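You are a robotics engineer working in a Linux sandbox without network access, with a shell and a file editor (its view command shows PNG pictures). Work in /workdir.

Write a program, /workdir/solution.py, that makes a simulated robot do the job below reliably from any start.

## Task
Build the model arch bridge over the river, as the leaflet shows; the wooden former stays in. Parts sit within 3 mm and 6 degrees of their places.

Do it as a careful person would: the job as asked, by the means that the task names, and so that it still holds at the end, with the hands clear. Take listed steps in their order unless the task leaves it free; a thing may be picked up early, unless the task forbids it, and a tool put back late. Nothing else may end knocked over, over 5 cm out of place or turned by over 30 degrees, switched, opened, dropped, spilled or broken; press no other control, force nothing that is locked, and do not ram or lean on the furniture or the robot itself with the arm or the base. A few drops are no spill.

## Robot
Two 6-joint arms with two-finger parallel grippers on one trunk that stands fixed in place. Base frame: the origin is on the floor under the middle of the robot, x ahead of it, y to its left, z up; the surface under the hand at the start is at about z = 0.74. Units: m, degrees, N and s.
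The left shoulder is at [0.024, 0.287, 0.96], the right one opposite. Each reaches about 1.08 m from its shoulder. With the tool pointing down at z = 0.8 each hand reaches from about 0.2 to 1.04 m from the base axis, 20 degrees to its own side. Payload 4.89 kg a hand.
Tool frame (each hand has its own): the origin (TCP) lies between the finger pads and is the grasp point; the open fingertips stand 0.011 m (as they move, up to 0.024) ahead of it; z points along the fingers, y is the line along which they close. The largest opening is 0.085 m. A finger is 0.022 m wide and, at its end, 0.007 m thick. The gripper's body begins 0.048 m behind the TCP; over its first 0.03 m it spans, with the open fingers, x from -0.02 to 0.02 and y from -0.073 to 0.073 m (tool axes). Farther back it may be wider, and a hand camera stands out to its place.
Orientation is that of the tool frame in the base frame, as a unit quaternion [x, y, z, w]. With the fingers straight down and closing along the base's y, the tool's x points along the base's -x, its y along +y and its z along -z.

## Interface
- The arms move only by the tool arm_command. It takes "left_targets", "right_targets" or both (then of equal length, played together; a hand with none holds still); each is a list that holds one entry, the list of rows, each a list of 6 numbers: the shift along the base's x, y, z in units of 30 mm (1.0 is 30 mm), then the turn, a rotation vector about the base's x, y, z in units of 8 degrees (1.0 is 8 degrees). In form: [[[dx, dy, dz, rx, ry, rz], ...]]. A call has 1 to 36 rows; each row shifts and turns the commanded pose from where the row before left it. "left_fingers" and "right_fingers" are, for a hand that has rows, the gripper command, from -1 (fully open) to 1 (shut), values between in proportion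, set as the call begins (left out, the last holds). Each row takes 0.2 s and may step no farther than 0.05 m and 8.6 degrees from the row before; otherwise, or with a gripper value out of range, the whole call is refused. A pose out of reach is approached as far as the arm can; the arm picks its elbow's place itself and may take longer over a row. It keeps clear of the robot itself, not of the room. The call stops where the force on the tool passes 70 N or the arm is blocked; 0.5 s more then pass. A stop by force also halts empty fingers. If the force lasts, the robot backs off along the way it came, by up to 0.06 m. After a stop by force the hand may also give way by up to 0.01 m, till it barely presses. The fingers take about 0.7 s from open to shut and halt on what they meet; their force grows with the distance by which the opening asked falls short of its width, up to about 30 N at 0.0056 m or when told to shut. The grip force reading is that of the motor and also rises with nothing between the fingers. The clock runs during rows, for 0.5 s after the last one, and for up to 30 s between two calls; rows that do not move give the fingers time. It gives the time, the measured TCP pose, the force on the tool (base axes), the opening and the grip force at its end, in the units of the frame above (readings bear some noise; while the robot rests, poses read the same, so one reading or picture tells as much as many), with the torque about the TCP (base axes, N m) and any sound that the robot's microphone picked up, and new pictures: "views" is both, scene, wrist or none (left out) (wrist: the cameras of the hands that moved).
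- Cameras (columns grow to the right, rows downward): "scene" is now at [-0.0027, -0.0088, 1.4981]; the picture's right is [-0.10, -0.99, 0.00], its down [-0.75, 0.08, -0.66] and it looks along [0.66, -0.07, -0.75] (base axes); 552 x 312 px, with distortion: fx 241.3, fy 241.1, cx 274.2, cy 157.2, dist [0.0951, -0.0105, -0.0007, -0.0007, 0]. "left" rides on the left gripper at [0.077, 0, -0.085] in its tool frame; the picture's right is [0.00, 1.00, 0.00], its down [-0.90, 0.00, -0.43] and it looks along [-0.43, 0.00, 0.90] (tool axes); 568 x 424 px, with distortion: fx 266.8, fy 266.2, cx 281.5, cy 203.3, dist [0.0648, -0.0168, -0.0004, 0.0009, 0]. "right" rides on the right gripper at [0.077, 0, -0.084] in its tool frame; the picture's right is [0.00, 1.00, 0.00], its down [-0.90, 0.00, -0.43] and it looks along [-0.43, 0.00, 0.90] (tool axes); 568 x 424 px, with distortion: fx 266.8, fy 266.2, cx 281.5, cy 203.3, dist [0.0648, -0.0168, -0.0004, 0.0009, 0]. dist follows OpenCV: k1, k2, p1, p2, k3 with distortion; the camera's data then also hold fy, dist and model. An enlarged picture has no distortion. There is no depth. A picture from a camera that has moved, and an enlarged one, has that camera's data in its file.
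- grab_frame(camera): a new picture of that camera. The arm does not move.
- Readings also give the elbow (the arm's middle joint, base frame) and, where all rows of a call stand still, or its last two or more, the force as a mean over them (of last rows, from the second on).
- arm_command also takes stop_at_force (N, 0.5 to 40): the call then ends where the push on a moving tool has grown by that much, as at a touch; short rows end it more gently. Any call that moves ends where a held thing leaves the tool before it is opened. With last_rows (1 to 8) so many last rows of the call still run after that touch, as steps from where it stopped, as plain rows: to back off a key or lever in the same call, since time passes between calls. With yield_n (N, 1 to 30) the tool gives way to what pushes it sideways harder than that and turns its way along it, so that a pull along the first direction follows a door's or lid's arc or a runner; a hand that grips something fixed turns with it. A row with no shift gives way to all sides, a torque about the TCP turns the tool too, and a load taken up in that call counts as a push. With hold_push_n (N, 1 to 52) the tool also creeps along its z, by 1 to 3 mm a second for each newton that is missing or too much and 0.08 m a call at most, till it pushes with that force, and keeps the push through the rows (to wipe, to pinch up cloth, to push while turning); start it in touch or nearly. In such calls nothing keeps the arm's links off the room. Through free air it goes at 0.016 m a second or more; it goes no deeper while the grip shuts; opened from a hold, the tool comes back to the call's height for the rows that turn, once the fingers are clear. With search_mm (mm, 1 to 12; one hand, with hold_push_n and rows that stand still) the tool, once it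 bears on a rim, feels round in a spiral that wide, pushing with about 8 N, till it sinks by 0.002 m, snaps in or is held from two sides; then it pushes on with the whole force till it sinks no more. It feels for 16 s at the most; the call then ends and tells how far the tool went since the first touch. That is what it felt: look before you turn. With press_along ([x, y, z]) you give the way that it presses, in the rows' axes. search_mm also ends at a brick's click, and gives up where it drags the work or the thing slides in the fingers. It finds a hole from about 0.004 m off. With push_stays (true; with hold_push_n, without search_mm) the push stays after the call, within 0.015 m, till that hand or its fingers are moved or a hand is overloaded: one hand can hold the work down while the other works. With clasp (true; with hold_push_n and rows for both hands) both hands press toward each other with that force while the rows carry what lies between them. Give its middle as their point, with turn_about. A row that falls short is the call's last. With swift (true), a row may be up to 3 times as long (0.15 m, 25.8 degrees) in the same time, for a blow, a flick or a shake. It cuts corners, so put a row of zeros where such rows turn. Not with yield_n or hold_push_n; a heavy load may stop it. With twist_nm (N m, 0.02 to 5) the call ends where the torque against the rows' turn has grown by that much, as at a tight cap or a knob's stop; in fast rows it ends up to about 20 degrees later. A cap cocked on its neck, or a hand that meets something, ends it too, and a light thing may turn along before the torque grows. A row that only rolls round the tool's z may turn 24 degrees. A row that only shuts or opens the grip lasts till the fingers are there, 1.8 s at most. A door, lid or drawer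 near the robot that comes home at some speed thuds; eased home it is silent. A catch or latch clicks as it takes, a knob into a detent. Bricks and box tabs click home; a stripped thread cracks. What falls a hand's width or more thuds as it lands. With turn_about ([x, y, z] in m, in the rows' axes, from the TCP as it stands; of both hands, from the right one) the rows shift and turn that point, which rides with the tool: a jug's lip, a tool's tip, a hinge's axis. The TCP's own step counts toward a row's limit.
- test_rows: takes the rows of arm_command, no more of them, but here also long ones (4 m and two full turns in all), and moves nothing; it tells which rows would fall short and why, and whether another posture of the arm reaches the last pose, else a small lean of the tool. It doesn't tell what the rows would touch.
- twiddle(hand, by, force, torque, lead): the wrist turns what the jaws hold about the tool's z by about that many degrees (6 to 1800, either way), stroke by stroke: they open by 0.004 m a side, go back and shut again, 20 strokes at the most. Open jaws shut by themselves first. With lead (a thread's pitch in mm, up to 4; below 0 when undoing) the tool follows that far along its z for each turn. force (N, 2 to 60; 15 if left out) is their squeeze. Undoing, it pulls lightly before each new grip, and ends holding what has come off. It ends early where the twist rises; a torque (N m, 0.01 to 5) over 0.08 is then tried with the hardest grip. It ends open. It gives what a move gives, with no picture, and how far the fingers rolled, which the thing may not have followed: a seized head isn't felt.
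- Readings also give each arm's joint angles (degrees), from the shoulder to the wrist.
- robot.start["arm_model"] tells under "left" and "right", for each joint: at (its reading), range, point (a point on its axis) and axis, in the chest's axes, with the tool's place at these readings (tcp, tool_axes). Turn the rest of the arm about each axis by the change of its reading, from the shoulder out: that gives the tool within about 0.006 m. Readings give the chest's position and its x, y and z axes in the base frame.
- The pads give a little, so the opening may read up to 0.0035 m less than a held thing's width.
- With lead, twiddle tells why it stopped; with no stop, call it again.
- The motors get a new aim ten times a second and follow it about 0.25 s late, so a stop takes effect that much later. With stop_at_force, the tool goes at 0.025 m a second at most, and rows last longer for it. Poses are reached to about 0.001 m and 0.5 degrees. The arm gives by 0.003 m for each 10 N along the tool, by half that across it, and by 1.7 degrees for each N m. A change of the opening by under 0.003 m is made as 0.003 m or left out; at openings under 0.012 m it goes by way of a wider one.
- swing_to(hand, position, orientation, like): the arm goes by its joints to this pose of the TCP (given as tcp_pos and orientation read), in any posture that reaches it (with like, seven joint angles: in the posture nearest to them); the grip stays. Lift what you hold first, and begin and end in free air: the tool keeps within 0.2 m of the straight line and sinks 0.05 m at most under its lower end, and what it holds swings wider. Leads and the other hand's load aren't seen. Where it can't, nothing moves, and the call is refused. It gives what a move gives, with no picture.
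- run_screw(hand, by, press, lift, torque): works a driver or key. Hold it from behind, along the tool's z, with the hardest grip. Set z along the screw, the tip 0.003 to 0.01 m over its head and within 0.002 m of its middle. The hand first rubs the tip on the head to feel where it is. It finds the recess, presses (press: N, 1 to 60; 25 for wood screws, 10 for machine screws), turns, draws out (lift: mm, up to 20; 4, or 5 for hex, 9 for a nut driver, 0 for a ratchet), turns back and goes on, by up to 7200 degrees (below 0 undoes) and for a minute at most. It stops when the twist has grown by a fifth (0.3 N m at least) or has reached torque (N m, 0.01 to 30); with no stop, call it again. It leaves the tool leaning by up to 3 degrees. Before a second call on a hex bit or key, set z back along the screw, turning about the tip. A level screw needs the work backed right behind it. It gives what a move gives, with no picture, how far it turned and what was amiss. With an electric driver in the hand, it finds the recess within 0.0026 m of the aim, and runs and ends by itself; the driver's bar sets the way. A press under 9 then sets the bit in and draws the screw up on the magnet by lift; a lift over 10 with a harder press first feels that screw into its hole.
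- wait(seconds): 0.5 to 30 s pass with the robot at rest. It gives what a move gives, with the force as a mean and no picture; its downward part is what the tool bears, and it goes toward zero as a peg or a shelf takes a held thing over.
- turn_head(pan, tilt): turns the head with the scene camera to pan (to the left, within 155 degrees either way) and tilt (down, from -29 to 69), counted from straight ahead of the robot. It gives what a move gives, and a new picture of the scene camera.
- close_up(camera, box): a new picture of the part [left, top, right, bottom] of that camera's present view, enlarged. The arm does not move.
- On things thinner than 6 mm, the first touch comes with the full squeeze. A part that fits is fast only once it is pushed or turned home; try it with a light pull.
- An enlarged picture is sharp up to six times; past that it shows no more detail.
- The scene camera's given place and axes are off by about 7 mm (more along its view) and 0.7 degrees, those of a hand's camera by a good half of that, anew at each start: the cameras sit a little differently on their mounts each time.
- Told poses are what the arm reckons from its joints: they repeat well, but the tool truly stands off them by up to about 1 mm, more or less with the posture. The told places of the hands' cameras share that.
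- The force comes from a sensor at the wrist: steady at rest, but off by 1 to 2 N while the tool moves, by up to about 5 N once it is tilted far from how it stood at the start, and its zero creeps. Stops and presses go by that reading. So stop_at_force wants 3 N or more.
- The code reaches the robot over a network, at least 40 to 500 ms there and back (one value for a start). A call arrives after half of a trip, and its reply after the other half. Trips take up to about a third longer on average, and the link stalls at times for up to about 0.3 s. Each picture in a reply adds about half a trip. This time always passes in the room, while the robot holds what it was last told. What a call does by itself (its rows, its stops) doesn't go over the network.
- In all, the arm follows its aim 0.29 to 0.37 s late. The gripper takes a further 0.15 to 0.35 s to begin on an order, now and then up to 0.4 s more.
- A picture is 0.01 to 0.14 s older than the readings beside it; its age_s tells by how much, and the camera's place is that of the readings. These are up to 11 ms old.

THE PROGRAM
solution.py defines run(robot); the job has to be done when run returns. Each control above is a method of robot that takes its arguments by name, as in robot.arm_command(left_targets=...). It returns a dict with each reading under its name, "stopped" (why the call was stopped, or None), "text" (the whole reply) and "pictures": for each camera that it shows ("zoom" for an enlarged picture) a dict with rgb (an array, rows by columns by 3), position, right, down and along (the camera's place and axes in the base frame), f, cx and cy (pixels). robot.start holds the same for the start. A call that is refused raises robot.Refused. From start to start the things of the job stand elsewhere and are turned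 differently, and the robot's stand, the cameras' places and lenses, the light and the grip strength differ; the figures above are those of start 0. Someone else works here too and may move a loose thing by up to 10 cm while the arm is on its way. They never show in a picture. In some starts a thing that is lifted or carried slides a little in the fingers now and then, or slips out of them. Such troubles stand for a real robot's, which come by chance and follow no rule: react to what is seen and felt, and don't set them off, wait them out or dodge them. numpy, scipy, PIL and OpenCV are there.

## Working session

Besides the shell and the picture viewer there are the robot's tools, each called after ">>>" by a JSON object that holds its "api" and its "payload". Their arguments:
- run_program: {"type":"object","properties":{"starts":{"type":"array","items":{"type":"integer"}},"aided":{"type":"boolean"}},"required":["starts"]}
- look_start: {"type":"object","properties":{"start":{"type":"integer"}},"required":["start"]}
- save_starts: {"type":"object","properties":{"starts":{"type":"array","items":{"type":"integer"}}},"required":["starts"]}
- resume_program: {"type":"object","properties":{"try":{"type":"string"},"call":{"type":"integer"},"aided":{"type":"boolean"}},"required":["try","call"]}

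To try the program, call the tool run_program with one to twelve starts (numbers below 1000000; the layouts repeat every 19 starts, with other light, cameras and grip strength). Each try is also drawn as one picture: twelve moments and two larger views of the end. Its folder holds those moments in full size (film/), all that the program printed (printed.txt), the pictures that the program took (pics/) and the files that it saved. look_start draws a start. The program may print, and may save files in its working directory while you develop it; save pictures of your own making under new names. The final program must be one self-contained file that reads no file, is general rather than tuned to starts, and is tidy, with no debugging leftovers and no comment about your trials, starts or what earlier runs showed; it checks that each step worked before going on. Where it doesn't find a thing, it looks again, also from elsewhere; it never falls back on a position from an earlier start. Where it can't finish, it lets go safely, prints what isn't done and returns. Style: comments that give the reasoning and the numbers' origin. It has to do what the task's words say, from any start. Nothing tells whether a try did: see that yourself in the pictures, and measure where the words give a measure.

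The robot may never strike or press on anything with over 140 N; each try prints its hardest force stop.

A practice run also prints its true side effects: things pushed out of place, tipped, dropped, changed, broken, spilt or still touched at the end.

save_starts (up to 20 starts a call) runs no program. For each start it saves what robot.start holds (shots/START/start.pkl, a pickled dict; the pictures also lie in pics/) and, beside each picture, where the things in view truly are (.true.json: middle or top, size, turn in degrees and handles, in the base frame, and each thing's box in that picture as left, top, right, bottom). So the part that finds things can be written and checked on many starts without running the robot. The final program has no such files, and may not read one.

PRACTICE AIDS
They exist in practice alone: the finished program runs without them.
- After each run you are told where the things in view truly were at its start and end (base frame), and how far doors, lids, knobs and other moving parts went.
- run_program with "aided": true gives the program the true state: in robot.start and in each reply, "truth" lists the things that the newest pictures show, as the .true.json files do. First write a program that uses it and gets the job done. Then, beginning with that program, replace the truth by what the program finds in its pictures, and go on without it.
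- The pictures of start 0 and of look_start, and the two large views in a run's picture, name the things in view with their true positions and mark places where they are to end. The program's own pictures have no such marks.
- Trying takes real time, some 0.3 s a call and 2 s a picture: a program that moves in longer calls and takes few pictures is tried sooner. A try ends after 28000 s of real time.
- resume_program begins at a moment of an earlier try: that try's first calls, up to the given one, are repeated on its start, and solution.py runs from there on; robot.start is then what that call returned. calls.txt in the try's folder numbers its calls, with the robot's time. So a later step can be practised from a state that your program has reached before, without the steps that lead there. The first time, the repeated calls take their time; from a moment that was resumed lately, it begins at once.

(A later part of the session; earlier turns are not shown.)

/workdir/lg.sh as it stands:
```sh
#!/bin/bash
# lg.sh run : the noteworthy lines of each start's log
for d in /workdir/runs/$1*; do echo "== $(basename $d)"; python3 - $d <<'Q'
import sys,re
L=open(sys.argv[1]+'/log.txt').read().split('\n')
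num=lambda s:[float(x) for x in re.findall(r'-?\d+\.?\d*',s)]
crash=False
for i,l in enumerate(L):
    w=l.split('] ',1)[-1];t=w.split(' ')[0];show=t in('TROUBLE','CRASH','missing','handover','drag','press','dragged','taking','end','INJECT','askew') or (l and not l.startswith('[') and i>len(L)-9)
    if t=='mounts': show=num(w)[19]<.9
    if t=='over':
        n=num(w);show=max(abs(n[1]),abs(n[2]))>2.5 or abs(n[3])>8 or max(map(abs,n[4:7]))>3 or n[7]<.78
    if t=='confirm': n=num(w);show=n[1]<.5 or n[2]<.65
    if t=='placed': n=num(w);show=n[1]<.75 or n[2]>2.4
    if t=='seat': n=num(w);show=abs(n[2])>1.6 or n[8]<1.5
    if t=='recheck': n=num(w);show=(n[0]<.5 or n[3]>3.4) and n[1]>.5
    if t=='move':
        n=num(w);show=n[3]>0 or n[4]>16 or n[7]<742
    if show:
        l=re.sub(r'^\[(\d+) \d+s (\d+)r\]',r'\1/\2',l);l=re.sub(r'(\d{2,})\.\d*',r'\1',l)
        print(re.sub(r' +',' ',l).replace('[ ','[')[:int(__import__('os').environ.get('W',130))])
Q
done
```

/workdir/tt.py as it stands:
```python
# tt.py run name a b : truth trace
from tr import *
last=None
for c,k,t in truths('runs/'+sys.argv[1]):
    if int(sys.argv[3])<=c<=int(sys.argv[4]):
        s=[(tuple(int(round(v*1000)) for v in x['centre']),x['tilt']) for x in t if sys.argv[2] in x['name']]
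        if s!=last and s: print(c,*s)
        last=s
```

```bash
cd /workdir && cat src/p4_plan.py
```

```text
# ------------------------------------------------------------ the arm's room
# The links are those of robot.start["arm_model"]; side is 1 left and -1 right.

UPPER_ARM, FOREARM, WRIST_ASIDE, WRIST_LINK, TOOL_LENGTH = 425, 392, 134, 100, 242
STRETCH = 815     # shoulder to wrist, 2 mm short of a straight elbow
SPIN_LIMIT = 172  # the last joint stops at 175 degrees
LENS = pose((76.8, 0, -84.5), np.array([(0, 1, 0), (-0.9026, 0, -0.4305), (-0.4305, 0, 0.9026)]).T)


class Posture:
    """Where the wrist's links lie when the tool has a pose, with the elbow up."""

    def __init__(self, side, tool):
        shoulder = np.array([60, 420 * side, 960.0])
        pointing = tool[:3, 2]
        self.outer = tool[:3, 3] - TOOL_LENGTH * pointing
        x, y, _ = self.outer - shoulder
        heading = np.arctan2(y, x) + side * np.arcsin(min(1, WRIST_ASIDE / np.hypot(x, y)))
        self.hinge = np.array([-np.sin(heading), np.cos(heading), 0])
        self.link = unit(np.cross(pointing, self.hinge))
        self.inner = self.outer - WRIST_LINK * self.link
        line = self.inner + WRIST_ASIDE * side * self.hinge - shoulder
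        self.stretch = norm(line)
        self.spin = np.degrees(np.arctan2(tool[:3, 1] @ self.link, -tool[:3, 0] @ self.link))
        # Nearer than 300 mm the arm folds onto itself; along the hinge the wrist is singular.
        # The wrist also has to keep off the trunk and the other arm's shoulder.
        self.possible = (300 < self.stretch < STRETCH and abs(self.spin) < SPIN_LIMIT
                         and abs(pointing @ self.hinge) < 0.93
                         and self.outer[0] > 270 and norm(self.outer - shoulder * (1, -1, 1)) > 340)
        out = (self.stretch ** 2 + UPPER_ARM ** 2 - FOREARM ** 2) / (2 * self.stretch)
        elbow = (shoulder + out * unit(line)
                 + np.sqrt(max(UPPER_ARM ** 2 - out ** 2, 0)) * np.cross(unit(line), self.hinge))
        aside = -WRIST_ASIDE * side * self.hinge
        self.bones = np.array([(self.outer + 90 * pointing, self.outer - 15 * pointing),
                               (self.outer, self.inner - 15 * self.link),
                               (self.inner, shoulder + line), (shoulder + line, elbow),
                               (elbow, elbow + 1.25 * aside), (elbow + aside, shoulder + aside)])

    @property
    def solids(self):
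        ball = 70 * unit(np.vstack([block((-1, 1), (-1, 1), (-1, 1)), np.eye(3), -np.eye(3)]))
        return [faces_of(np.vstack([start + ball, end + ball])) for start, end in self.bones]

    def room(self, points):
        """How far the points stay from the wrist and the forearm, which are 100 mm thick."""
        bones = self.bones[:4]
        start, length = bones[:, 0], bones[:, 1] - bones[:, 0]
        floor = bones[..., 2].min() - 50
        offsets = points[points[:, 2] > floor - 30, None] - start
        along = ((offsets * length).sum(-1) / (length ** 2).sum(-1)).clip(0, 1)
        return min(norm(offsets - along[..., None] * length, axis=-1).min(initial=1e3) - 50, floor - TABLE)


def between(side, start, end, step=30.0, angle=7.0):
    """Poses from start to end, turning the way round that the last joint allows."""
    spin = Posture(side, start).spin, Posture(side, end).spin
    lean = np.degrees(norm(end[:3, 2] - start[:3, 2]))
    swing = angle_between(Posture(side, start).link, Posture(side, end).link)
    turned = norm(difference(start, end)[3:])
    if turned > 20:
        turned = min(abs(spin[1] - spin[0]) + swing + lean, 360)
    count = int(np.ceil(max(norm(end[:3, 3] - start[:3, 3]) / step, turned / angle, 1e-6)))
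    poses = []
    for share in np.arange(1, count + 1) / count:
        tool = pose(start[:3, 3] + share * (end[:3, 3] - start[:3, 3]))
        if turned <= 20:
            tool[:3, :3] = turn(share * difference(start, end)[3:])[:3, :3] @ start[:3, :3]
        else:
            tool[:3, 2] = unit(start[:3, 2] + share * (end[:3, 2] - start[:3, 2]))
            tool[:3, 0] = -Posture(side, tool).link
            tool[:3, 1] = np.cross(tool[:3, 2], tool[:3, 0])
            tool = tool @ turn(Z * (spin[0] + share * (spin[1] - spin[0])))
        poses.append(tool)
    return poses


def fingertip(opening):
    """How far the fingertips stand ahead of the TCP; they swing forward as they shut."""
    return np.interp(opening, (20, 30, 43, 55, 70, 85), (24, 23.6, 22.4, 20.3, 16.5, 11))


class Gripper:
    """The hand's solids in the tool's frame, taken from pictures of it."""

    def __init__(self, opening):
        inner, tip = opening / 2, fingertip(opening)
        finger = [np.vstack([block((-11, 11), (inner, inner + 7.5), [tip]),
                             block((-11, 11), (inner, inner + 14), (tip - 8, tip - 38))]),
                  np.vstack([block((-14, 14), (inner, inner + 16), [tip - 36]),
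                             block((-19.5, 19.5), (inner + 1, inner + 32), (tip - 46, tip - 58)),
                             block((-19.5, 19.5), (5, 71), [-88])])]
        body = [block((-20, 20), (-30, 30), (-92, -55)), block((-38, 38), (-43, 43), (-160, -88)),
                block((-15, 15), (-73, 73), (-104, -88)), block((-60, -35), (-16, 16), (-135, -88))]
        camera = [block((35, 70), (-6, 6), (-122, -98)), block((64, 102), (-14, 14), (-116, -80))]
        self.parts = finger + [solid * (1, -1, 1) for solid in finger] + body + camera
        self.solids, self.corners = [faces_of(solid) for solid in self.parts], np.vstack(self.parts)
        self.faces = np.vstack(self.solids).astype(np.float32)
        self.firsts = np.cumsum([0] + [len(faces) for faces in self.solids[:-1]])

    def shape(self):
        return Shape("hand", self.parts, lambda point, normal: None)

    def room(self, tool, points):
        local = ((points - tool[:3, 3]) @ tool[:3, :3]).astype(np.float32)
        local = local[((local > (-90, -105, -190)) & (local < (132, 105, 55))).all(1)]
        heights = self.faces[:, :3] @ local.T + self.faces[:, 3:]
        return np.maximum.reduceat(heights, self.firsts).min(initial=30)

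    def lowest(self, tool):
        return (self.corners @ tool[2, :3]).min() + tool[2, 3]


@functools.lru_cache(None)
def _gripper(opening):
    return Gripper(opening)


def gripper(opening):
    return _gripper(round(opening))


def cloud_of(things, near=None):
    """The things' surface points, if need be only those within the arm's sweep of a point."""
    points = np.vstack([thing.cloud for thing in things] + [np.empty((0, 3))])
    if near is not None:
        points = points[(norm(points - near, axis=1) < 190) | (points[:, 2] > TABLE + 60)]
    return points


def room_at(side, tool, opening, points):
    """The least distance of hand and arm from the points, or -1 where the arm can't get."""
    posture = Posture(side, tool)
    return min(gripper(opening).room(tool, points), posture.room(points)) if posture.possible else -1


# ------------------------------------------------------------------ grasps

HOVER = 22  # over its seat a part is then 12 mm clear of the longest peg and the deepest hole
TILTS = (-54, -45, -34, -24, -17, -12, -8, -4, 0, 4, 8, 12, 17, 24, 34, 45, 54)


@dataclass(eq=False)
class Grasp:
    tool: np.ndarray  # where the fingers shut; None for a thing that is held already
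    grip: np.ndarray  # the thing's pose in the tool's frame, once the pads have squared it
    width: float
    cost: float = 0.0


@dataclass(order=True)
class Move:
    """One carry. The fingers come in at `opening` and leave at `release`."""
    cost: float
    side: int = field(compare=False)
    thing: Thing = field(compare=False)
    grasp: Grasp = field(compare=False)
    opening: float = field(compare=False)
    goal: np.ndarray = field(compare=False)
    put: np.ndarray = field(compare=False)
    release: float = field(compare=False)


def alike(shape, place):
    """The poses in which a shape looks as it does at `place`."""
    count = shape.alike or 24
    return [place @ turn(Z * 360 * k / count) for k in range(count)]


def lean_cost(tool):
    """A tilted tool costs, and so does a camera that sees the table at a slant."""
    tilt, slant = (angle_between(-tool[..., 2, :3], axis) for axis in (Z, LENS[:3, 2]))
    return np.where(tilt < 61, (tilt / 20) ** 2 + ((slant - 40).clip(0) / 10) ** 2, np.inf)


def raised(tool, height):
    """The tool drawn upward along the faces of its pads."""
    return shift(*height * unit(Z - tool[2, 1] * tool[:3, 1])) @ tool


def cover(thing, tool, width):
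    """The share of the last 22 mm of the worse pad that would bear on the thing."""
    pad = block(np.linspace(-9, 9, 5), [width / 2 - 2.5], fingertip(width) - np.linspace(1, 21, 9))
    local = inv(thing.pose) @ tool
    return min(np.mean(outside(thing.shape.solids, apply(local, pad * (1, side, 1))) < 0) for side in (1, -1))


def grasps(thing, table):
    """The ways to pinch a thing as it lies."""
    shape, found = thing.shape, []
    shorts = (0, 3, 7) if shape.alike else (0, 3)  # shallower grips; a round thing would pop off the tips
    for place in [thing.pose] if shape.alike else alike(shape, thing.pose)[:12]:
        for rank, (axis, width, points) in enumerate(shape.grips):
            closing = place[:3, :3] @ axis
            if abs(closing[2]) > (0.6 if shape.alike else 0.14):
                continue
            # The pads right a thin thing that they meet askew by up to 3 mm.
            rolls = [roll for roll in (0, 8, -8, 16, -16) if width * abs(np.radians(roll)) < 3.2]
            for way, tilt, point in itertools.product((closing, -closing), TILTS, points):
                pointing = turn(way * tilt)[:3, :3] @ unit(closing * closing[2] - Z)
                # The pads reach 11 mm past the point, or as far as leaves 2.5 mm to the table.
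                spot = pose(apply(place, point), np.c_[np.cross(way, pointing), way, pointing])
                for roll, short in itertools.product(rolls, shorts):
                    back = shift(z=11 - fingertip(width))
                    square, tool = spot @ back, spot @ turn(X * roll) @ back
                    lift = shift(z=max(0, table + 2.5 - gripper(width).lowest(tool)))
                    square, tool = (lift @ each @ shift(z=-short) for each in (square, tool))
                    share = cover(thing, square, width)
                    if share > 0.15:
                        cost = (10 * rank + 1.5 * ((points.index(point) + 1) // 2) + abs(roll) + short ** 2 / 7
                                + 10 * max(0, 0.4 - share) + lean_cost(tool))
                        found.append(Grasp(tool, inv(square) @ thing.pose, width, float(cost)))
    return found


def finger_room(side, tool, width, points, lift):
    """(cost, opening) for going down to a tool pose or up from it; None if it's too tight."""
    postures = [Posture(side, each) for each in (tool, raised(tool, lift))]
    stretch, spin = np.max([(posture.stretch, abs(posture.spin)) for posture in postures], axis=0)
    # Some of the arm's range is kept for corrections.
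    if stretch > STRETCH - 2 or spin > SPIN_LIMIT - 4 or room_at(side, tool, width, points) < 1.2:
        return None
    options = []
    for extra, cost in ((14, 0), (9, 1.5), (6, 4)):
        room = min(room_at(side, raised(tool, height), width + extra, points) for height in (0, 14, 30, lift))
        if room > 1.5:
            options.append((cost + 2.5 * max(0, 7 - room), width + extra))
        if room > 7:
            break
    # Making up for a part that has turned by 2.5 degrees takes 14 mm more of the arm's reach.
    stretched = (max(0, stretch - 780) / 9) ** 2
    return (min(options)[0] + stretched, min(options)[1]) if options else None


def lift_over(thing, grasp):
    """How far over a grasp the fingers stand 12 mm clear of the thing's top."""
    return max(30, thing.corners[:, 2].max() + 12 - gripper(grasp.width).lowest(grasp.tool))


def pick_room(thing, others):
    """A function that gives finger_room for a side and a grasp of the thing."""
    points, own = cloud_of(others, thing.middle), thing.cloud

    @functools.lru_cache(None)
    def room(side, grasp):
        if grasp.tool is None:
            return 0, grasp.width
        if Posture(side, grasp.tool).possible and gripper(grasp.width + 9).room(grasp.tool, own) > 2:
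            return finger_room(side, grasp.tool, grasp.width, points, lift_over(thing, grasp))
        return None

    return room


def moves(thing, options, goals, others, table, sides):
    """The carries that take a thing to a goal by one of the grasps, the cheapest first.

    goals are (cost, pose) and sides are (cost, side).
    """
    places = [(cost, goal, place) for cost, goal in goals for place in alike(thing.shape, goal)]
    if not places or not options:
        return
    puts = np.array([place for *_, place in places]) @ inv([grasp.grip for grasp in options])[:, None]
    costs = (lean_cost(puts) + np.where(abs(puts[..., 2, 1]) < 0.3, 0, np.inf)
             + np.add.outer([grasp.cost for grasp in options], [cost for cost, *_ in places]))
    costs = costs[..., None] + [cost for cost, _ in sides]
    order = np.argsort(costs, axis=None)[:np.isfinite(costs).sum()]
    room_to_pick, ready = pick_room(thing, others), []
    clouds = functools.lru_cache(None)(lambda *point: cloud_of(others, point))

    @functools.lru_cache(None)
    def room_to_put(side, width, point, put):
        put = np.reshape(put, (4, 4))
        room = gripper(width).lowest(put) > table + 2 and finger_room(side, put, width, clouds(*point), HOVER + 25)
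        # The hand's camera should see the seat.
        return room and (room[0] + 6 * screened(point + 12 * Z[None], (put @ LENS)[:3, 3] + HOVER * Z, others)[0], room[1])

    for which, where, hand in zip(*np.unravel_index(order, costs.shape)):
        cost, grasp, put = costs[which, where, hand], options[which], puts[which, where]
        goal, side = places[where][1], sides[hand][1]
        while ready and ready[0].cost <= cost:
            yield heapq.heappop(ready)
        pick = room_to_pick(side, grasp)
        leave = pick and room_to_put(side, grasp.width, tuple(goal[:3, 3]), tuple(put.round(3).flat))
        if leave:
            heapq.heappush(ready, Move(cost + pick[0] + leave[0], side, thing, grasp, pick[1], goal, put, leave[1]))
    yield from sorted(ready)


@functools.lru_cache(None)
def turns_needed(shape):
    """For each rest, how many carries it takes one hand to stand the shape up.

    A carry turns it about the line between the pads, by 104 degrees at the most.
    """
    downs = [-rest[2, :3] for rest in rests(shape)]
    turns = [0] + [np.inf] * (len(downs) - 1)
    for _, (i, one), (j, other) in itertools.product(range(4), enumerate(downs), enumerate(downs)):
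        if angle_between(one, other) < 104 and any(
                abs(axis @ one) < 0.6 and abs(axis @ other) < 0.25 for axis, *_ in shape.grips):
            turns[i] = min(turns[i], turns[j] + 1)
    return turns


def landing(thing, rest):
    """How to set a thing down for a rest. What is over 90 degrees is left to its weight."""
    now, then = thing.pose[2, :3], rest[2, :3]
    short = np.clip(angle_between(now, then) - 90, 0, 14) if thing.shape.alike else 0
    place = rest @ turn(short * unit(np.cross(now, then)))
    return shift(z=-apply(place, thing.shape.corners)[:, 2].min()) @ place


def handovers(thing, others, table, meeting):
    """The ways for one hand to pick a thing up and pass it to the other, the cheapest first.

    Gives (side, grasp, opening, the thing's pose as they meet, the other hand's grasp).
    """
    takes = [grasp for grasp in grasps(Thing(thing.shape, shift(z=table)), table) if grasp.cost < 8]
    room_to_pick, points = pick_room(thing, others), cloud_of(others)
    pairs = [(give, take) for give in grasps(thing, table) for take in takes
             if 75 < angle_between(give.grip[2, :3], take.grip[2, :3]) < 125]
    for give, take in sorted(pairs, key=lambda pair: pair[0].cost + pair[1].cost):
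        for side in (1, -1) if thing.middle[1] > 0 else (-1, 1):
            pick = room_to_pick(side, give)
            if not pick or gripper(take.width + 20).room(
                    inv(take.grip), apply(inv(give.grip), gripper(give.width + 20).shape.cloud)) < 20:
                continue
            # Each hand comes down from its own side.
            one, other = give.grip[2, :3], take.grip[2, :3]
            across, up = side * unit(other - one), -unit(one + other)
            place = pose(rotation=np.array([np.cross(across, up), across, up]))
            corners = apply(place, thing.shape.corners)
            place = shift(*meeting - np.r_[corners.mean(0)[:2], corners[:, 2].min()]) @ place
            for height in (60, 90, 130):
                there = shift(z=height) @ place
                if all(room_at(hand, there @ inv(grasp.grip) @ shift(z=-back), grasp.width + 20, points) > 20
                       and gripper(grasp.width + 20).lowest(there @ inv(grasp.grip)) > table + 20
                       for hand, grasp in ((side, give), (-side, take)) for back in (0, 80)) and not any(
                           overlap(Thing(thing.shape, shift(z=-25) @ there), other) for other in others):
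                    yield side, give, pick[1], there, take
                    break


def drags(thing, others, table):
    """The ways to slide a thing under the shut fingertips to where it can be picked up.

    Gives (cost, side, the tool as it touches, the slide, the thing's pose after it).
    """
    tops = apply(thing.pose, thing.shape.spots[thing.shape.normals @ thing.pose[2, :3] > 0.93])
    if not len(tops):
        return
    floor, points, tools = max(table, thing.corners[:, 2].min()), cloud_of(others), []
    flat = settled(thing, floor)  # a thing that leans slips off its prop
    options = [grasp for grasp in grasps(flat, table) if grasp.cost < 12]
    for tilt, heading in itertools.product((0, 15, 30, -15, -30, 45, -45), range(0, 360, 30)):
        tool = turn(Z * heading) @ turn(Y * (180 + tilt))
        tips = apply(tool, gripper(0).corners)
        tools.append(shift(*-tips[tips[:, 2] < tips[:, 2].min() + 0.1].mean(0)) @ tool)
    beside = points[(floor + 3 < points[:, 2]) & (points[:, 2] < tops[:, 2].max() + 5)]

    def gap(slide):
        return outside(thing.shape.solids, apply(inv(flat.pose), beside - slide)).min(initial=8)

    lengthwise = unit(max(flat.pose[:2, 0], flat.pose[:2, 2], key=norm))
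    for heading in range(0, 360, 30):
        way = turn(Z * heading)[:3, :2] @ lengthwise
        # Drawn from its middle, or from a point ahead of it, a thing doesn't turn.
        misses = [norm((tops - thing.middle - lead * way)[:, :2], axis=1) for lead in (0, 40, 80)]
        touches = [tops[miss.argmin()] for miss in misses if miss is misses[0] or miss.min() < 5]
        for length in (10, 20, 30, 45, 60, 80, 100):
            slide = way * length
            if gap(slide) < gap(0) - 1:
                break
            room = pick_room(Thing(thing.shape, shift(*slide) @ flat.pose), others)
            picks = ((grasp.cost, room(side, Grasp(shift(*slide) @ grasp.tool, grasp.grip, grasp.width)))
                     for grasp in sorted(options, key=lambda grasp: grasp.cost) for side in (1, -1))
            pick = next((cost + free[0] for cost, free in picks if free), None)
            usable = ((side, shift(*touch) @ tool) for tool in tools for touch in touches for side in (1, -1) if all(
                room_at(side, shift(*touch + offset) @ tool, 0, points) > 6
                for offset in (0, 45 * Z, slide / 2, slide, slide + 45 * Z)))
            choice = pick is not None and next(usable, None)
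            if choice:
                yield pick + length / 30, *choice, slide, shift(*slide) @ flat.pose


# -------------------------------------------------------------------- ways

def way_between(side, start, end, opening, things, table, held=None, rise=(0, 0), floor=0):
    """The lowest free way as a list of tool poses, or None.

    It goes straight up by rise[0] at least, then across, no lower than `floor`
    where the arm reaches that high, and straight down by rise[1] at least.
    `held` is a thing with its pose in the tool's frame.
    """
    points = cloud_of(things)
    hand = gripper(opening)

    def free(tool, margin):
        lowest = min(hand.lowest(tool), (apply(tool, held.corners)[:, 2].min() if held else np.inf))
        near = points[points[:, 2] > lowest - margin]
        if lowest < table + margin or room_at(side, tool, opening, near) < margin:
            return False
        if held:
            local = apply(inv(tool @ held.pose), near)
            local = local[norm(local - held.shape.middle, axis=1) < held.shape.radius + margin]
            return outside(held.shape.solids, local).min(initial=margin) >= margin
        return True

    def lifted(tool, least, level):
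        height = max(least, level - tool[2, 3])
        while height > 0 and not Posture(side, shift(z=height) @ tool).possible:
            height = max(0, height - 5)
        return shift(z=height) @ tool

    lowest = max(floor, min(start[2, 3] + rise[0], end[2, 3] + rise[1]))
    middle = (start[:3, 3] + end[:3, 3]) / 2
    detours = [None] + [middle + offset for offset in block((-200, -100, 0, 100), (-200, -100, 0, 100, 200), [0])]
    options = [(height + (0 if detour is None else 50 + norm(detour - middle) / 2 + 20 * halt), height, number, halt)
               for height in range(0, 201, 20) for number, detour in enumerate(detours)
               for halt in (False, True)[:1 + bool(number)]]
    for margin in (15, 8, 4):
        for _, height, number, halt in sorted(options):
            first, last = lifted(start, rise[0], lowest + height), lifted(end, rise[1], lowest + height)
            corners = [first, last]
            if number:
                # The hand turns at the detour's corner, or half on either side of it.
                spot = np.r_[detours[number][:2], lowest + height]
                halfway = between(side, first, last)
                turns = (first, last) if halt else (halfway[len(halfway) // 2],)
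                corners[1:1] = [pose(spot, tool[:3, :3]) for tool in turns]
            if all(free(tool, margin) for tool in corners) and all(
                    free(tool, margin) for a, b in zip(corners, corners[1:])
                    for tool in between(side, a, b, 20, 10)[::-1]):
                return corners + [end]
    return None
```

```bash
cd /workdir && for s in 42 43 44 45 47 48; do W=150 ./lg.sh 022_start$s; done; grep -l "867.14 -257.68" runs/022*/log.txt; grep -h "shut [23][0-9.]* 29.80" runs/022*/log.txt | cut -c1-100
```

```text
== 022_start42
103/276 confirm #30 0.00 0.20 [-7.15 1.58 -0.71]
103/276 TROUBLE the arch segment isn't where it was thought to be
120/313 missing #34 arch segm 0.84 [650 -251 749]; [0]
160/400 INJECT arch segment [739 -349 853] 6 20
162/402 TROUBLE the arch segment is no longer in the fingers
180/440 missing #49 arch segm 0.80 [739 -300 749]; [0]
197/479 move arch segment left [862 131 749] 0 18 to [805 -6.74 805] [0.14 -0.02 -0.99] [0. -0.28 -0.96] 52 57
221/522 INJECT keystone [634 41 823] 3 16
223/524 TROUBLE the keystone is no longer in the fingers
237/553 missing #64 keystone 0.93 [628 39 749]; [0]
260/598 INJECT spandrel [796 -204 847] 8 27
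262/600 TROUBLE the spandrel is no longer in the fingers
278/637 missing #74 spandrel 0.86 [784 -219 758]; [1]
295/677 move spandrel right [783 -219 758] 1 3.47 to [805 -97 792] [0.29 0.03 -0.96] [-0. 0.37 -0.93] 57 57
360/821 seat [-0.52 0.02 4.43 -0.14 -0.04 0.01] [-0.3 0. 1.2]
421/967 end 15
== 022_start43
54/198 INJECT abutment [686 -151 810] 7 17
56/200 TROUBLE the abutment is no longer in the fingers
72/219 recheck arch segment False 0.34 3.00 0.48 7.10 6.39 False
72/220 recheck spandrel False 0.84 3.00 0.88 4.93 1.66 False
72/258 missing #19 abutment 0.83 [696 -172 766]; arch segm 0.86 [698 -112 749]; [0, 0]
137/417 INJECT arch segment [912 183 834 ] 20 52
139/419 TROUBLE the arch segment is no longer in the fingers
155/452 missing #39 arch segm 0.87 [899 203 749]; [3]
195/538 TROUBLE the arch segment is no longer in the fingers
211/572 missing #54 arch segm 0.89 [613 153 754]; [1]
211/573 move arch segment right [613 153 753] 1 5.95 to [805 42 805] [0.55 -0.1 -0.83] [0. 0.34 -0.94] 57 57
228/605 move arch segment left [898 202 749] 3 27 to [657 244 755] [0.54 -0.16 -0.83] [0.72 -0.41 -0.56] 57 57
245/637 move arch segment left [662 241 753] 5 4.45 to [805 -3.38 805] [-0.48 0.28 -0.83] [-0. -0.34 -0.94] 57 57
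306/739 INJECT spandrel [814 -157 847 ] 15 39
308/741 TROUBLE the spandrel is no longer in the fingers
324/778 missing #83 spandrel 0.75 [836 -121 763]; [3]
324/780 recheck arch segment True 0.70 2.72 0.80 6.05 5.35 False
324/782 move spandrel left [805 87 814] 0 3.83 to [645 240 740] [-0. 0. -1.] [-0. -0. -1.] 57 57
354/848 move keystone left [805 20 819] 0 3.81 to [624 -99 740] [-0. -0. -1.] [-0. -0. -1.] 60 60
386/899 move arch segment left [806 -10 810] 0 19 to [805 -3.38 805] [0.01 -0.56 -0.83] [-0. -0.6 -0.8] 57 57
391/909 TROUBLE the arch segment lies a little elsewhere
408/940 over #100 [1.25 0.53 -2.73 -0.02 -3.16 -0.01] 0.93
463/1042 move spandrel right [836 -121 762 ] 3 39 to [627 -186 761] [-0.07 0.06 -1. ] [0.01 0.01 -1. ] 42 50
497/1116 move spandrel left [638 -205 761] 3 29 to [604 -200 782] [0.49 0.27 -0.83] [0.83 -0. -0.56] 50 50
516/1153 move spandrel left [602 -177 782] 7 19 to [805 -48 792] [-0. -0.71 -0.71] [-0. -0.71 -0.71] 57 57
612/1403 confirm #153 0.39 0.99 [-0.02 -0.46 0.83]
641/1450 end 15
== 022_start44
105/280 INJECT arch segment [601 -138 853] 4 33
107/283 TROUBLE the arch segment is no longer in the fingers
125/329 missing #34 arch segm 0.80 [621 -148 754]; [1]
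178/460 move arch segment left [621 -147 754] 1 13 to [535 -199 752] [0.18 -0.1 -0.98] [0. 0.21 -0.98] 31 31
185/476 TROUBLE the arch segment is no longer in the fingers
202/521 missing #54 arch segm 0.85 [614 -156 750]; [0]
277/680 TROUBLE the deck is no longer in the fingers
291/699 recheck tree False 0.77 2.68 0.90 3.75 3.75 False
291/718 missing #79 deck 0.89 [678 93 746]; [0]
291/722 recheck keystone True 0.28 2.99 0.54 4.42 2.15 False
291/733 missing #80 keystone 0.86 [890 156 754]; [1]
291/733 move spandrel left [755 1.54 815] 0 4.01 to [555 -130 740] [0. -0. -1.] [-0. 0. -1.] 57 57
299/765 over #82 [-0.48 -0.3 4.48 0.12 -3.29 0.09] 0.83
320/805 move spandrel left [757 137 815] 0 4.22 to [495 129 740] [0. 0. -1.] [-0. 0. -1.] 57 57
331/832 seat [0.72 -0.63 0.07 0.22 0.14 -0.06] [-0.2 -0.4 1.3]
350/865 recheck arch segment True 0.77 2.99 0.85 3.86 3.20 False
382/932 move keystone left [889 156 754] 1 32 to [546 289 751] [-0.08 0.11 -0.99] [0.1 -0. -0.99] 52 60
384/940 confirm #103 0.49 1.00 [-0.12 0.31 -0.07]
392/956 seat [-0.19 -0.71 0.45 0.19 -0. -0.24] [-0.2 -0.2 0.4]
397/961 move keystone left [558 289 754] 1 9.62 to [755 69 810] [-0.81 -0.02 -0.59] [0. 0.41 -0.91] 60 60
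446/1183 drag deck left [675 90 776] [0. 0. -1.] [-30 0.49 0. ]
450/1203 press [-0.8 0.7 5.7] [0.49 -0.31 0.18 -0.11 -0.11 0.11]
451/1205 dragged [2.6 0.3 7.2] [-27 0.69 0.18 -0.11 -0.23 -0. ]
495/1330 TROUBLE the parapet is no longer in the fingers
514/1358 recheck tree False 0.01 0.69 0.41 5.58 5.58 False
514/1373 missing #138 parapet 0.77 [773 -244 752]; [0]
555/1521 confirm #149 0.00 0.17 [0.36 -2.9 -1.26]
555/1521 TROUBLE the tree isn't where it was thought to be
571/1553 missing #153 tree 0.75 [801 255 755]; [1]
571/1575 move tree left [800 255 754] 1 16 to [676 329 740] [0.61 -0.53 -0.59] [-0.48 -0.28 -0.83] 43 43
581/1610 TROUBLE the tree is no longer in the fingers
603/1642 missing #158 tree 0.72 [705 365 755]; [1]
603/1654 move tree left [705 364 755] 1 17 to [676 329 740] [-0.56 -0.12 -0.82] [0.78 -0.21 -0.59] 43 43
656/1757 end 15
== 022_start45
46/179 move spandrel right [719 -121 762] 0 6.99 to [525 -249 739] [-0. -0. -1.] [-0. 0. -1.] 57 57
48/192 TROUBLE the spandrel lies a little elsewhere
48/193 move spandrel right [721 -119 762] 0 5.51 to [525 -249 739] [-0. -0. -1.] [-0. -0. -1.] 57 57
54/203 INJECT spandrel [720 -120 833] 3 27
56/205 TROUBLE the spandrel is no longer in the fingers
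73/232 recheck deck False 0.86 2.97 0.86 4.97 2.21 False
73/259 missing #20 spandrel 0.83 [721 -125 763]; [0]
89/290 move spandrel left [720 -125 762] 0 8.53 to [525 -249 739] [0.05 -0.04 -1. ] [0.03 0.06 -1. ] 57 57
197/499 INJECT arch segment [608 19 854] 4 22
199/502 TROUBLE the arch segment is no longer in the fingers
214/535 missing #55 arch segm 0.86 [615 27 749]; [0]
356/841 INJECT parapet [833 176 896] 13 30
358/844 TROUBLE the parapet is no longer in the fingers
374/886 missing #100 parapet 0.74 [841 153 744]; [1]
374/889 handover parapet left [841 153 744] [625 235 802] [-60 -11 22] [0. 0. 32]
389/938 taking #104 0.83 [-1.61 0.02 3.59 6.88 0.79 0.86]
396/958 move parapet right [623 226 813] 1 9.69 to [825 -29 835] False [0. -0. -1.] 8.80 22
421/1046 seat [0.56 -0.17 -2.76 0.03 -0.27 0.06] [0. -0.1 1.5]
427/1055 placed #112 0.86 2.73 [0.67 -1.24 1.33] [1.1 0.47 -38]
461/1137 end 15
== 022_start47
52/192 move tree right [818 -110 791] 0 11 to [475 0.13 740] [0. 0. -1.] [-0. -0. -1.] 43 43
106/307 INJECT abutment [552 -193 892] 6 24
108/309 TROUBLE the abutment is no longer in the fingers
124/352 missing #31 abutment 0.83 [590 -238 763]; [4]
124/354 move abutment right [589 -237 762] 4 41 to [495 -179 741] [-0.31 0.63 -0.71] [0.35 -0.61 -0.71] 74 74
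145/404 TROUBLE the abutment is no longer in the fingers
161/447 missing #40 abutment 0.88 [496 -179 766]; [0]
200/539 INJECT arch segment [652 -49 835] 17 42
202/541 TROUBLE the arch segment is no longer in the fingers
217/583 missing #55 arch segm 0.89 [602 -165 750]; [0]
261/691 confirm #66 0.46 0.99 [0.16 0.39 0.01]
371/949 INJECT parapet [798 303 822] 3 22
373/952 TROUBLE the parapet is no longer in the fingers
389/994 missing #100 parapet 0.76 [799 320 745]; [1]
405/1062 handover parapet left [798 319 745] [575 285 803] [60 -11 22] [0. 0. 32]
422/1106 taking #109 0.65 [0.22 -0.27 1.06 -0.15 0.42 0.36]
490/1258 end 15
== 022_start48
294/655 TROUBLE the tree is no longer in the fingers
310/684 missing #89 tree 0.79 [863 -182 791]; [0]
343/755 end 15
runs/022_start48/log.txt
[377 995s 882r] shut 29.10 29.80 [-0.2  0.  -0.5] [ 0.59  0.45  0.41 -0.24  0.1  -0.21]
[395 1045s 922r] shut 29.70 29.80 [-0.2  0.   1.3] [0.28 0.45 0.35 0.22 0.12 0.05]
[594 1529s 1335r] shut 29.10 29.80 [-1.5  0.4  3.6] [-0.19 -0.15 -0.07 -0.01 -0.16 -0.29]
[615 1601s 1407r] shut 29.60 29.80 [ 0.1 -0.3  0.5] [-0.53  0.14  0.05  0.2   0.27 -0.05]
[539 1477s 1474r] shut 29.70 29.80 [ 0.5 -0.9  0.8] [-0.57  0.26  0.08  0.15  0.06  0.19]
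[579 1611s 1599r] shut 29.70 29.80 [ 1.1 -3.5  2.8] [ 0.4   0.75 -0.47  0.32 -0.14  0.33]
[609 1702s 1669r] shut 29.70 29.80 [-0.8 -1.3  1.3] [ 0.27  0.63 -0.35 -0.06  0.06  0.06]
[630 1762s 1710r] shut 29.70 29.80 [ 0.3  1.1 -0.3] [ 0.61 -0.5   0.12 -0.11 -0.07  0.16]
[416 1224s 1030r] shut 29.10 29.80 [-0.8 -0.6  0. ] [-0.06 -0.01 -0.93 -0.18 -0.31 -0.11]
[434 1284s 1082r] shut 29.60 29.80 [-0.3  0.7  0.6] [-0.11  0.24 -0.49  0.04 -0.15  0.12]
[56 189s 192r] shut 29.20 29.80 [-0.5  0.   0.6] [ 0.16 -0.67 -0.33  0.    0.   -0.04]
[422 1118s 982r] shut 29.20 29.80 [0.  0.5 0.4] [ 0.48  0.19 -0.51 -0.15  0.45  0.07]
[438 1157s 1020r] shut 29.20 29.80 [-0.5  0.9  0.9] [ 0.35 -0.01 -0.35 -0.31 -0.33 -0.18]
[57 218s 210r] shut 29.10 29.80 [ 0.1 -0.1  0.3] [-0.32 -0.4   0.45 -0.05 -0.1  -0.13]
[447 1395s 1166r] shut 29.10 29.80 [-0.1 -0.6  0.5] [-0.35 -0.    0.16 -0.13  0.1  -0.05]
[464 1452s 1209r] shut 29.60 29.80 [0.6 0.4 0.2] [-0.17  0.42 -0.14 -0.12  0.11 -0.07]
[275 709s 617r] shut 29.30 29.80 [ 0.3 -0.2  0.1] [ 0.    0.1   0.39 -0.26 -0.02 -0.05]
[293 755s 654r] shut 30.40 29.80 [ 0.3 -0.1  0.4] [-0.52 -0.74 -0.21 -0.1   0.05 -0.07]
[315 818s 705r] shut 29.30 29.80 [ 0.  -0.3  0.5] [-0.3   0.14 -0.12 -0.24 -0.08  0.11]
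```

```bash
cd /workdir && sed -n '/^\[27[0-9] /,/^\[32[0-9] /p' runs/022_start48/log.txt | cut -c1-220 | head -40; python3 tt.py 022_start48 tree 265 330; grep -n "" runs/022_start48/calls.txt | sed -n '272,296p'; ls runs/022_start48 | grep -v pkl
```

```text
[272 701s 612r] confirm #80 0.83 0.97 [-0.11  0.18  1.63]
[275 709s 617r] stopped right stopped in row 4 (right hand): the held thing left the tool; the comma [ 0.3 -0.2  0.1] [ 867.14 -257.68  812.21] 29.30
[275 709s 617r] shut 29.30 29.80 [ 0.3 -0.2  0.1] [ 0.    0.1   0.39 -0.26 -0.02 -0.05]
[279 719s 628r] guides [-0.14 -0.23  0.75  0.16 -0.36  0.38  1.39] 0.81
[279 719s 629r] over #81 [ 1.08  0.17 -0.58  0.14  0.67  0.33] 0.92
[279 719s 629r] overhead #82
[281 728s 635r] seat [ 0.23 -0.28 -0.68  0.14 -0.32 -0.05] [-0.8 -0.2  2.8]
[287 734s 641r] guides [-0.65 -0.7   0.51  0.11 -0.35  0.38  1.53] 0.82
[287 734s 641r] placed #83 0.95 0.83 [ 0.21  0.43 -0.31] [ 0.11 -0.39  0.53]
[287 734s 641r] placedhead #84
[287 734s 642r] move tree right [ 864.57 -181.77  791.22] 0 0.15 to [760.16 111.99 744.22] [ 0.  0. -1.] [-0. -0. -1.] 43.80 43.80
[290 746s 649r] confirm #85 0.80 0.96 [ 0.29 -0.27  3.14]
[293 755s 654r] stopped right stopped in row 4 (right hand): the held thing left the tool; the comma [ 0.3 -0.1  0.4] [ 864.34 -182.78  811.61] 30.40
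[293 755s 654r] shut 30.40 29.80 [ 0.3 -0.1  0.4] [-0.52 -0.74 -0.21 -0.1   0.05 -0.07]
[294 757s 655r] stopped right stopped in row 5 (right hand): the held thing left the tool; the comma [ 0.5 -0.5 -0.3] [ 864.34 -182.68  897.01] 28.10
[294 757s 655r] TROUBLE the tree is no longer in the fingers
[310 789s 676r] stock #86 grey [128.95 118.8  110.7 ] site [ 864.23 -182.43  740.22] 4 0
[310 789s 676r] stock #87 grey [104.61  97.65  91.93] site [ 864.23 -182.43  740.22] 4 0
[310 789s 676r] stock #88 grey [117.61 112.05 110.51] site [ 864.23 -182.43  740.22] 4 0
[310 789s 684r] missing #89 tree 0.79 [ 863. -182.  791.]; [0]
[310 789s 684r] recheck tree True 0.80 2.09 0.98 0.74 0.56 False
[310 789s 685r] recheck parapet True 0.82 1.51 0.84 0.99 0.68 False
[310 789s 686r] recheck parapet True 0.67 0.98 0.00 0.00 0.00 False
[310 789s 687r] recheck keystone True 0.97 0.21 0.00 0.00 0.00 True
[310 789s 687r] recheck arch segment True 0.81 0.27 0.00 0.00 0.00 True
[310 789s 688r] recheck arch segment True 0.66 0.33 0.00 0.00 0.00 True
[310 789s 688r] recheck arch segment True 0.79 0.22 0.00 0.00 0.00 True
[310 789s 688r] recheck arch segment True 0.67 0.41 0.00 0.00 0.00 True
[310 789s 690r] move tree right [ 863.15 -182.41  791.22] 0 1.65 to [760.16 111.99 744.22] [ 0.  0. -1.] [-0. -0. -1.] 43.80 43.80
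[312 810s 700r] confirm #90 0.81 0.99 [-0.21  0.5   1.27]
[315 818s 705r] shut 29.30 29.80 [ 0.  -0.3  0.5] [-0.3   0.14 -0.12 -0.24 -0.08  0.11]
[319 828s 714r] guides [-0.45 -0.56  0.3   0.01 -0.28  0.48  0.66] 0.82
[319 828s 714r] over #91 [-0.07  0.12  0.12  0.23  0.6  -0.2 ] 0.90
[319 828s 714r] overhead #92
[321 837s 721r] seat [-0.21 -0.42 -1.42  0.23  0.21  0.17] [ 0.3 -0.3  3.7]
265 ((866, -258, 791), 0) ((864, -182, 791), 0)
275 ((866, -258, 791), 1) ((864, -182, 791), 0)
276 ((767, -84, 876), 0) ((864, -182, 791), 0)
277 ((760, -73, 817), 0) ((864, -182, 791), 0)
280 ((760, -73, 809), 1) ((864, -182, 791), 0)
281 ((760, -72, 795), 0) ((864, -182, 791), 0)
283 ((759, -72, 795), 1) ((864, -182, 791), 0)
284 ((760, -72, 795), 0) ((864, -182, 791), 0)
293 ((760, -72, 795), 0) ((863, -182, 791), 0)
294 ((760, -72, 795), 0) ((863, -183, 792), 1)
295 ((760, -72, 795), 0) ((862, -182, 791), 0)
315 ((760, -72, 795), 0) ((862, -182, 791), 1)
316 ((760, -72, 795), 0) ((760, 111, 861), 0)
317 ((760, -72, 795), 0) ((760, 111, 817), 0)
320 ((760, -72, 795), 0) ((759, 111, 809), 1)
321 ((760, -72, 795), 0) ((760, 111, 795), 1)
322 ((760, -72, 795), 0) ((759, 111, 795), 0)
323 ((760, -72, 795), 0) ((760, 111, 795), 0)
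272:272 700.8 s close_up
273:273 702.4 s arm_command
274:274 706.6 s arm_command
275:275 709.0 s arm_command
276:276 717.1 s arm_command
277:277 719.4 s arm_command
278:278 719.5 s close_up
279:279 719.8 s close_up
280:280 722.0 s arm_command
281:281 727.7 s arm_command
282:282 728.8 s arm_command
283:283 730.6 s arm_command
284:284 732.7 s arm_command
285:285 734.3 s arm_command
286:286 734.5 s close_up
287:287 734.8 s close_up
288:288 744.4 s arm_command
289:289 746.5 s arm_command
290:290 746.7 s close_up
291:291 748.3 s arm_command
292:292 752.6 s arm_command
293:293 755.3 s arm_command
294:294 757.0 s arm_command
295:295 763.8 s arm_command
296:296 764.0 s close_up
calls.txt
film
film.png
log.txt
pics
printed.txt
solution.py
```

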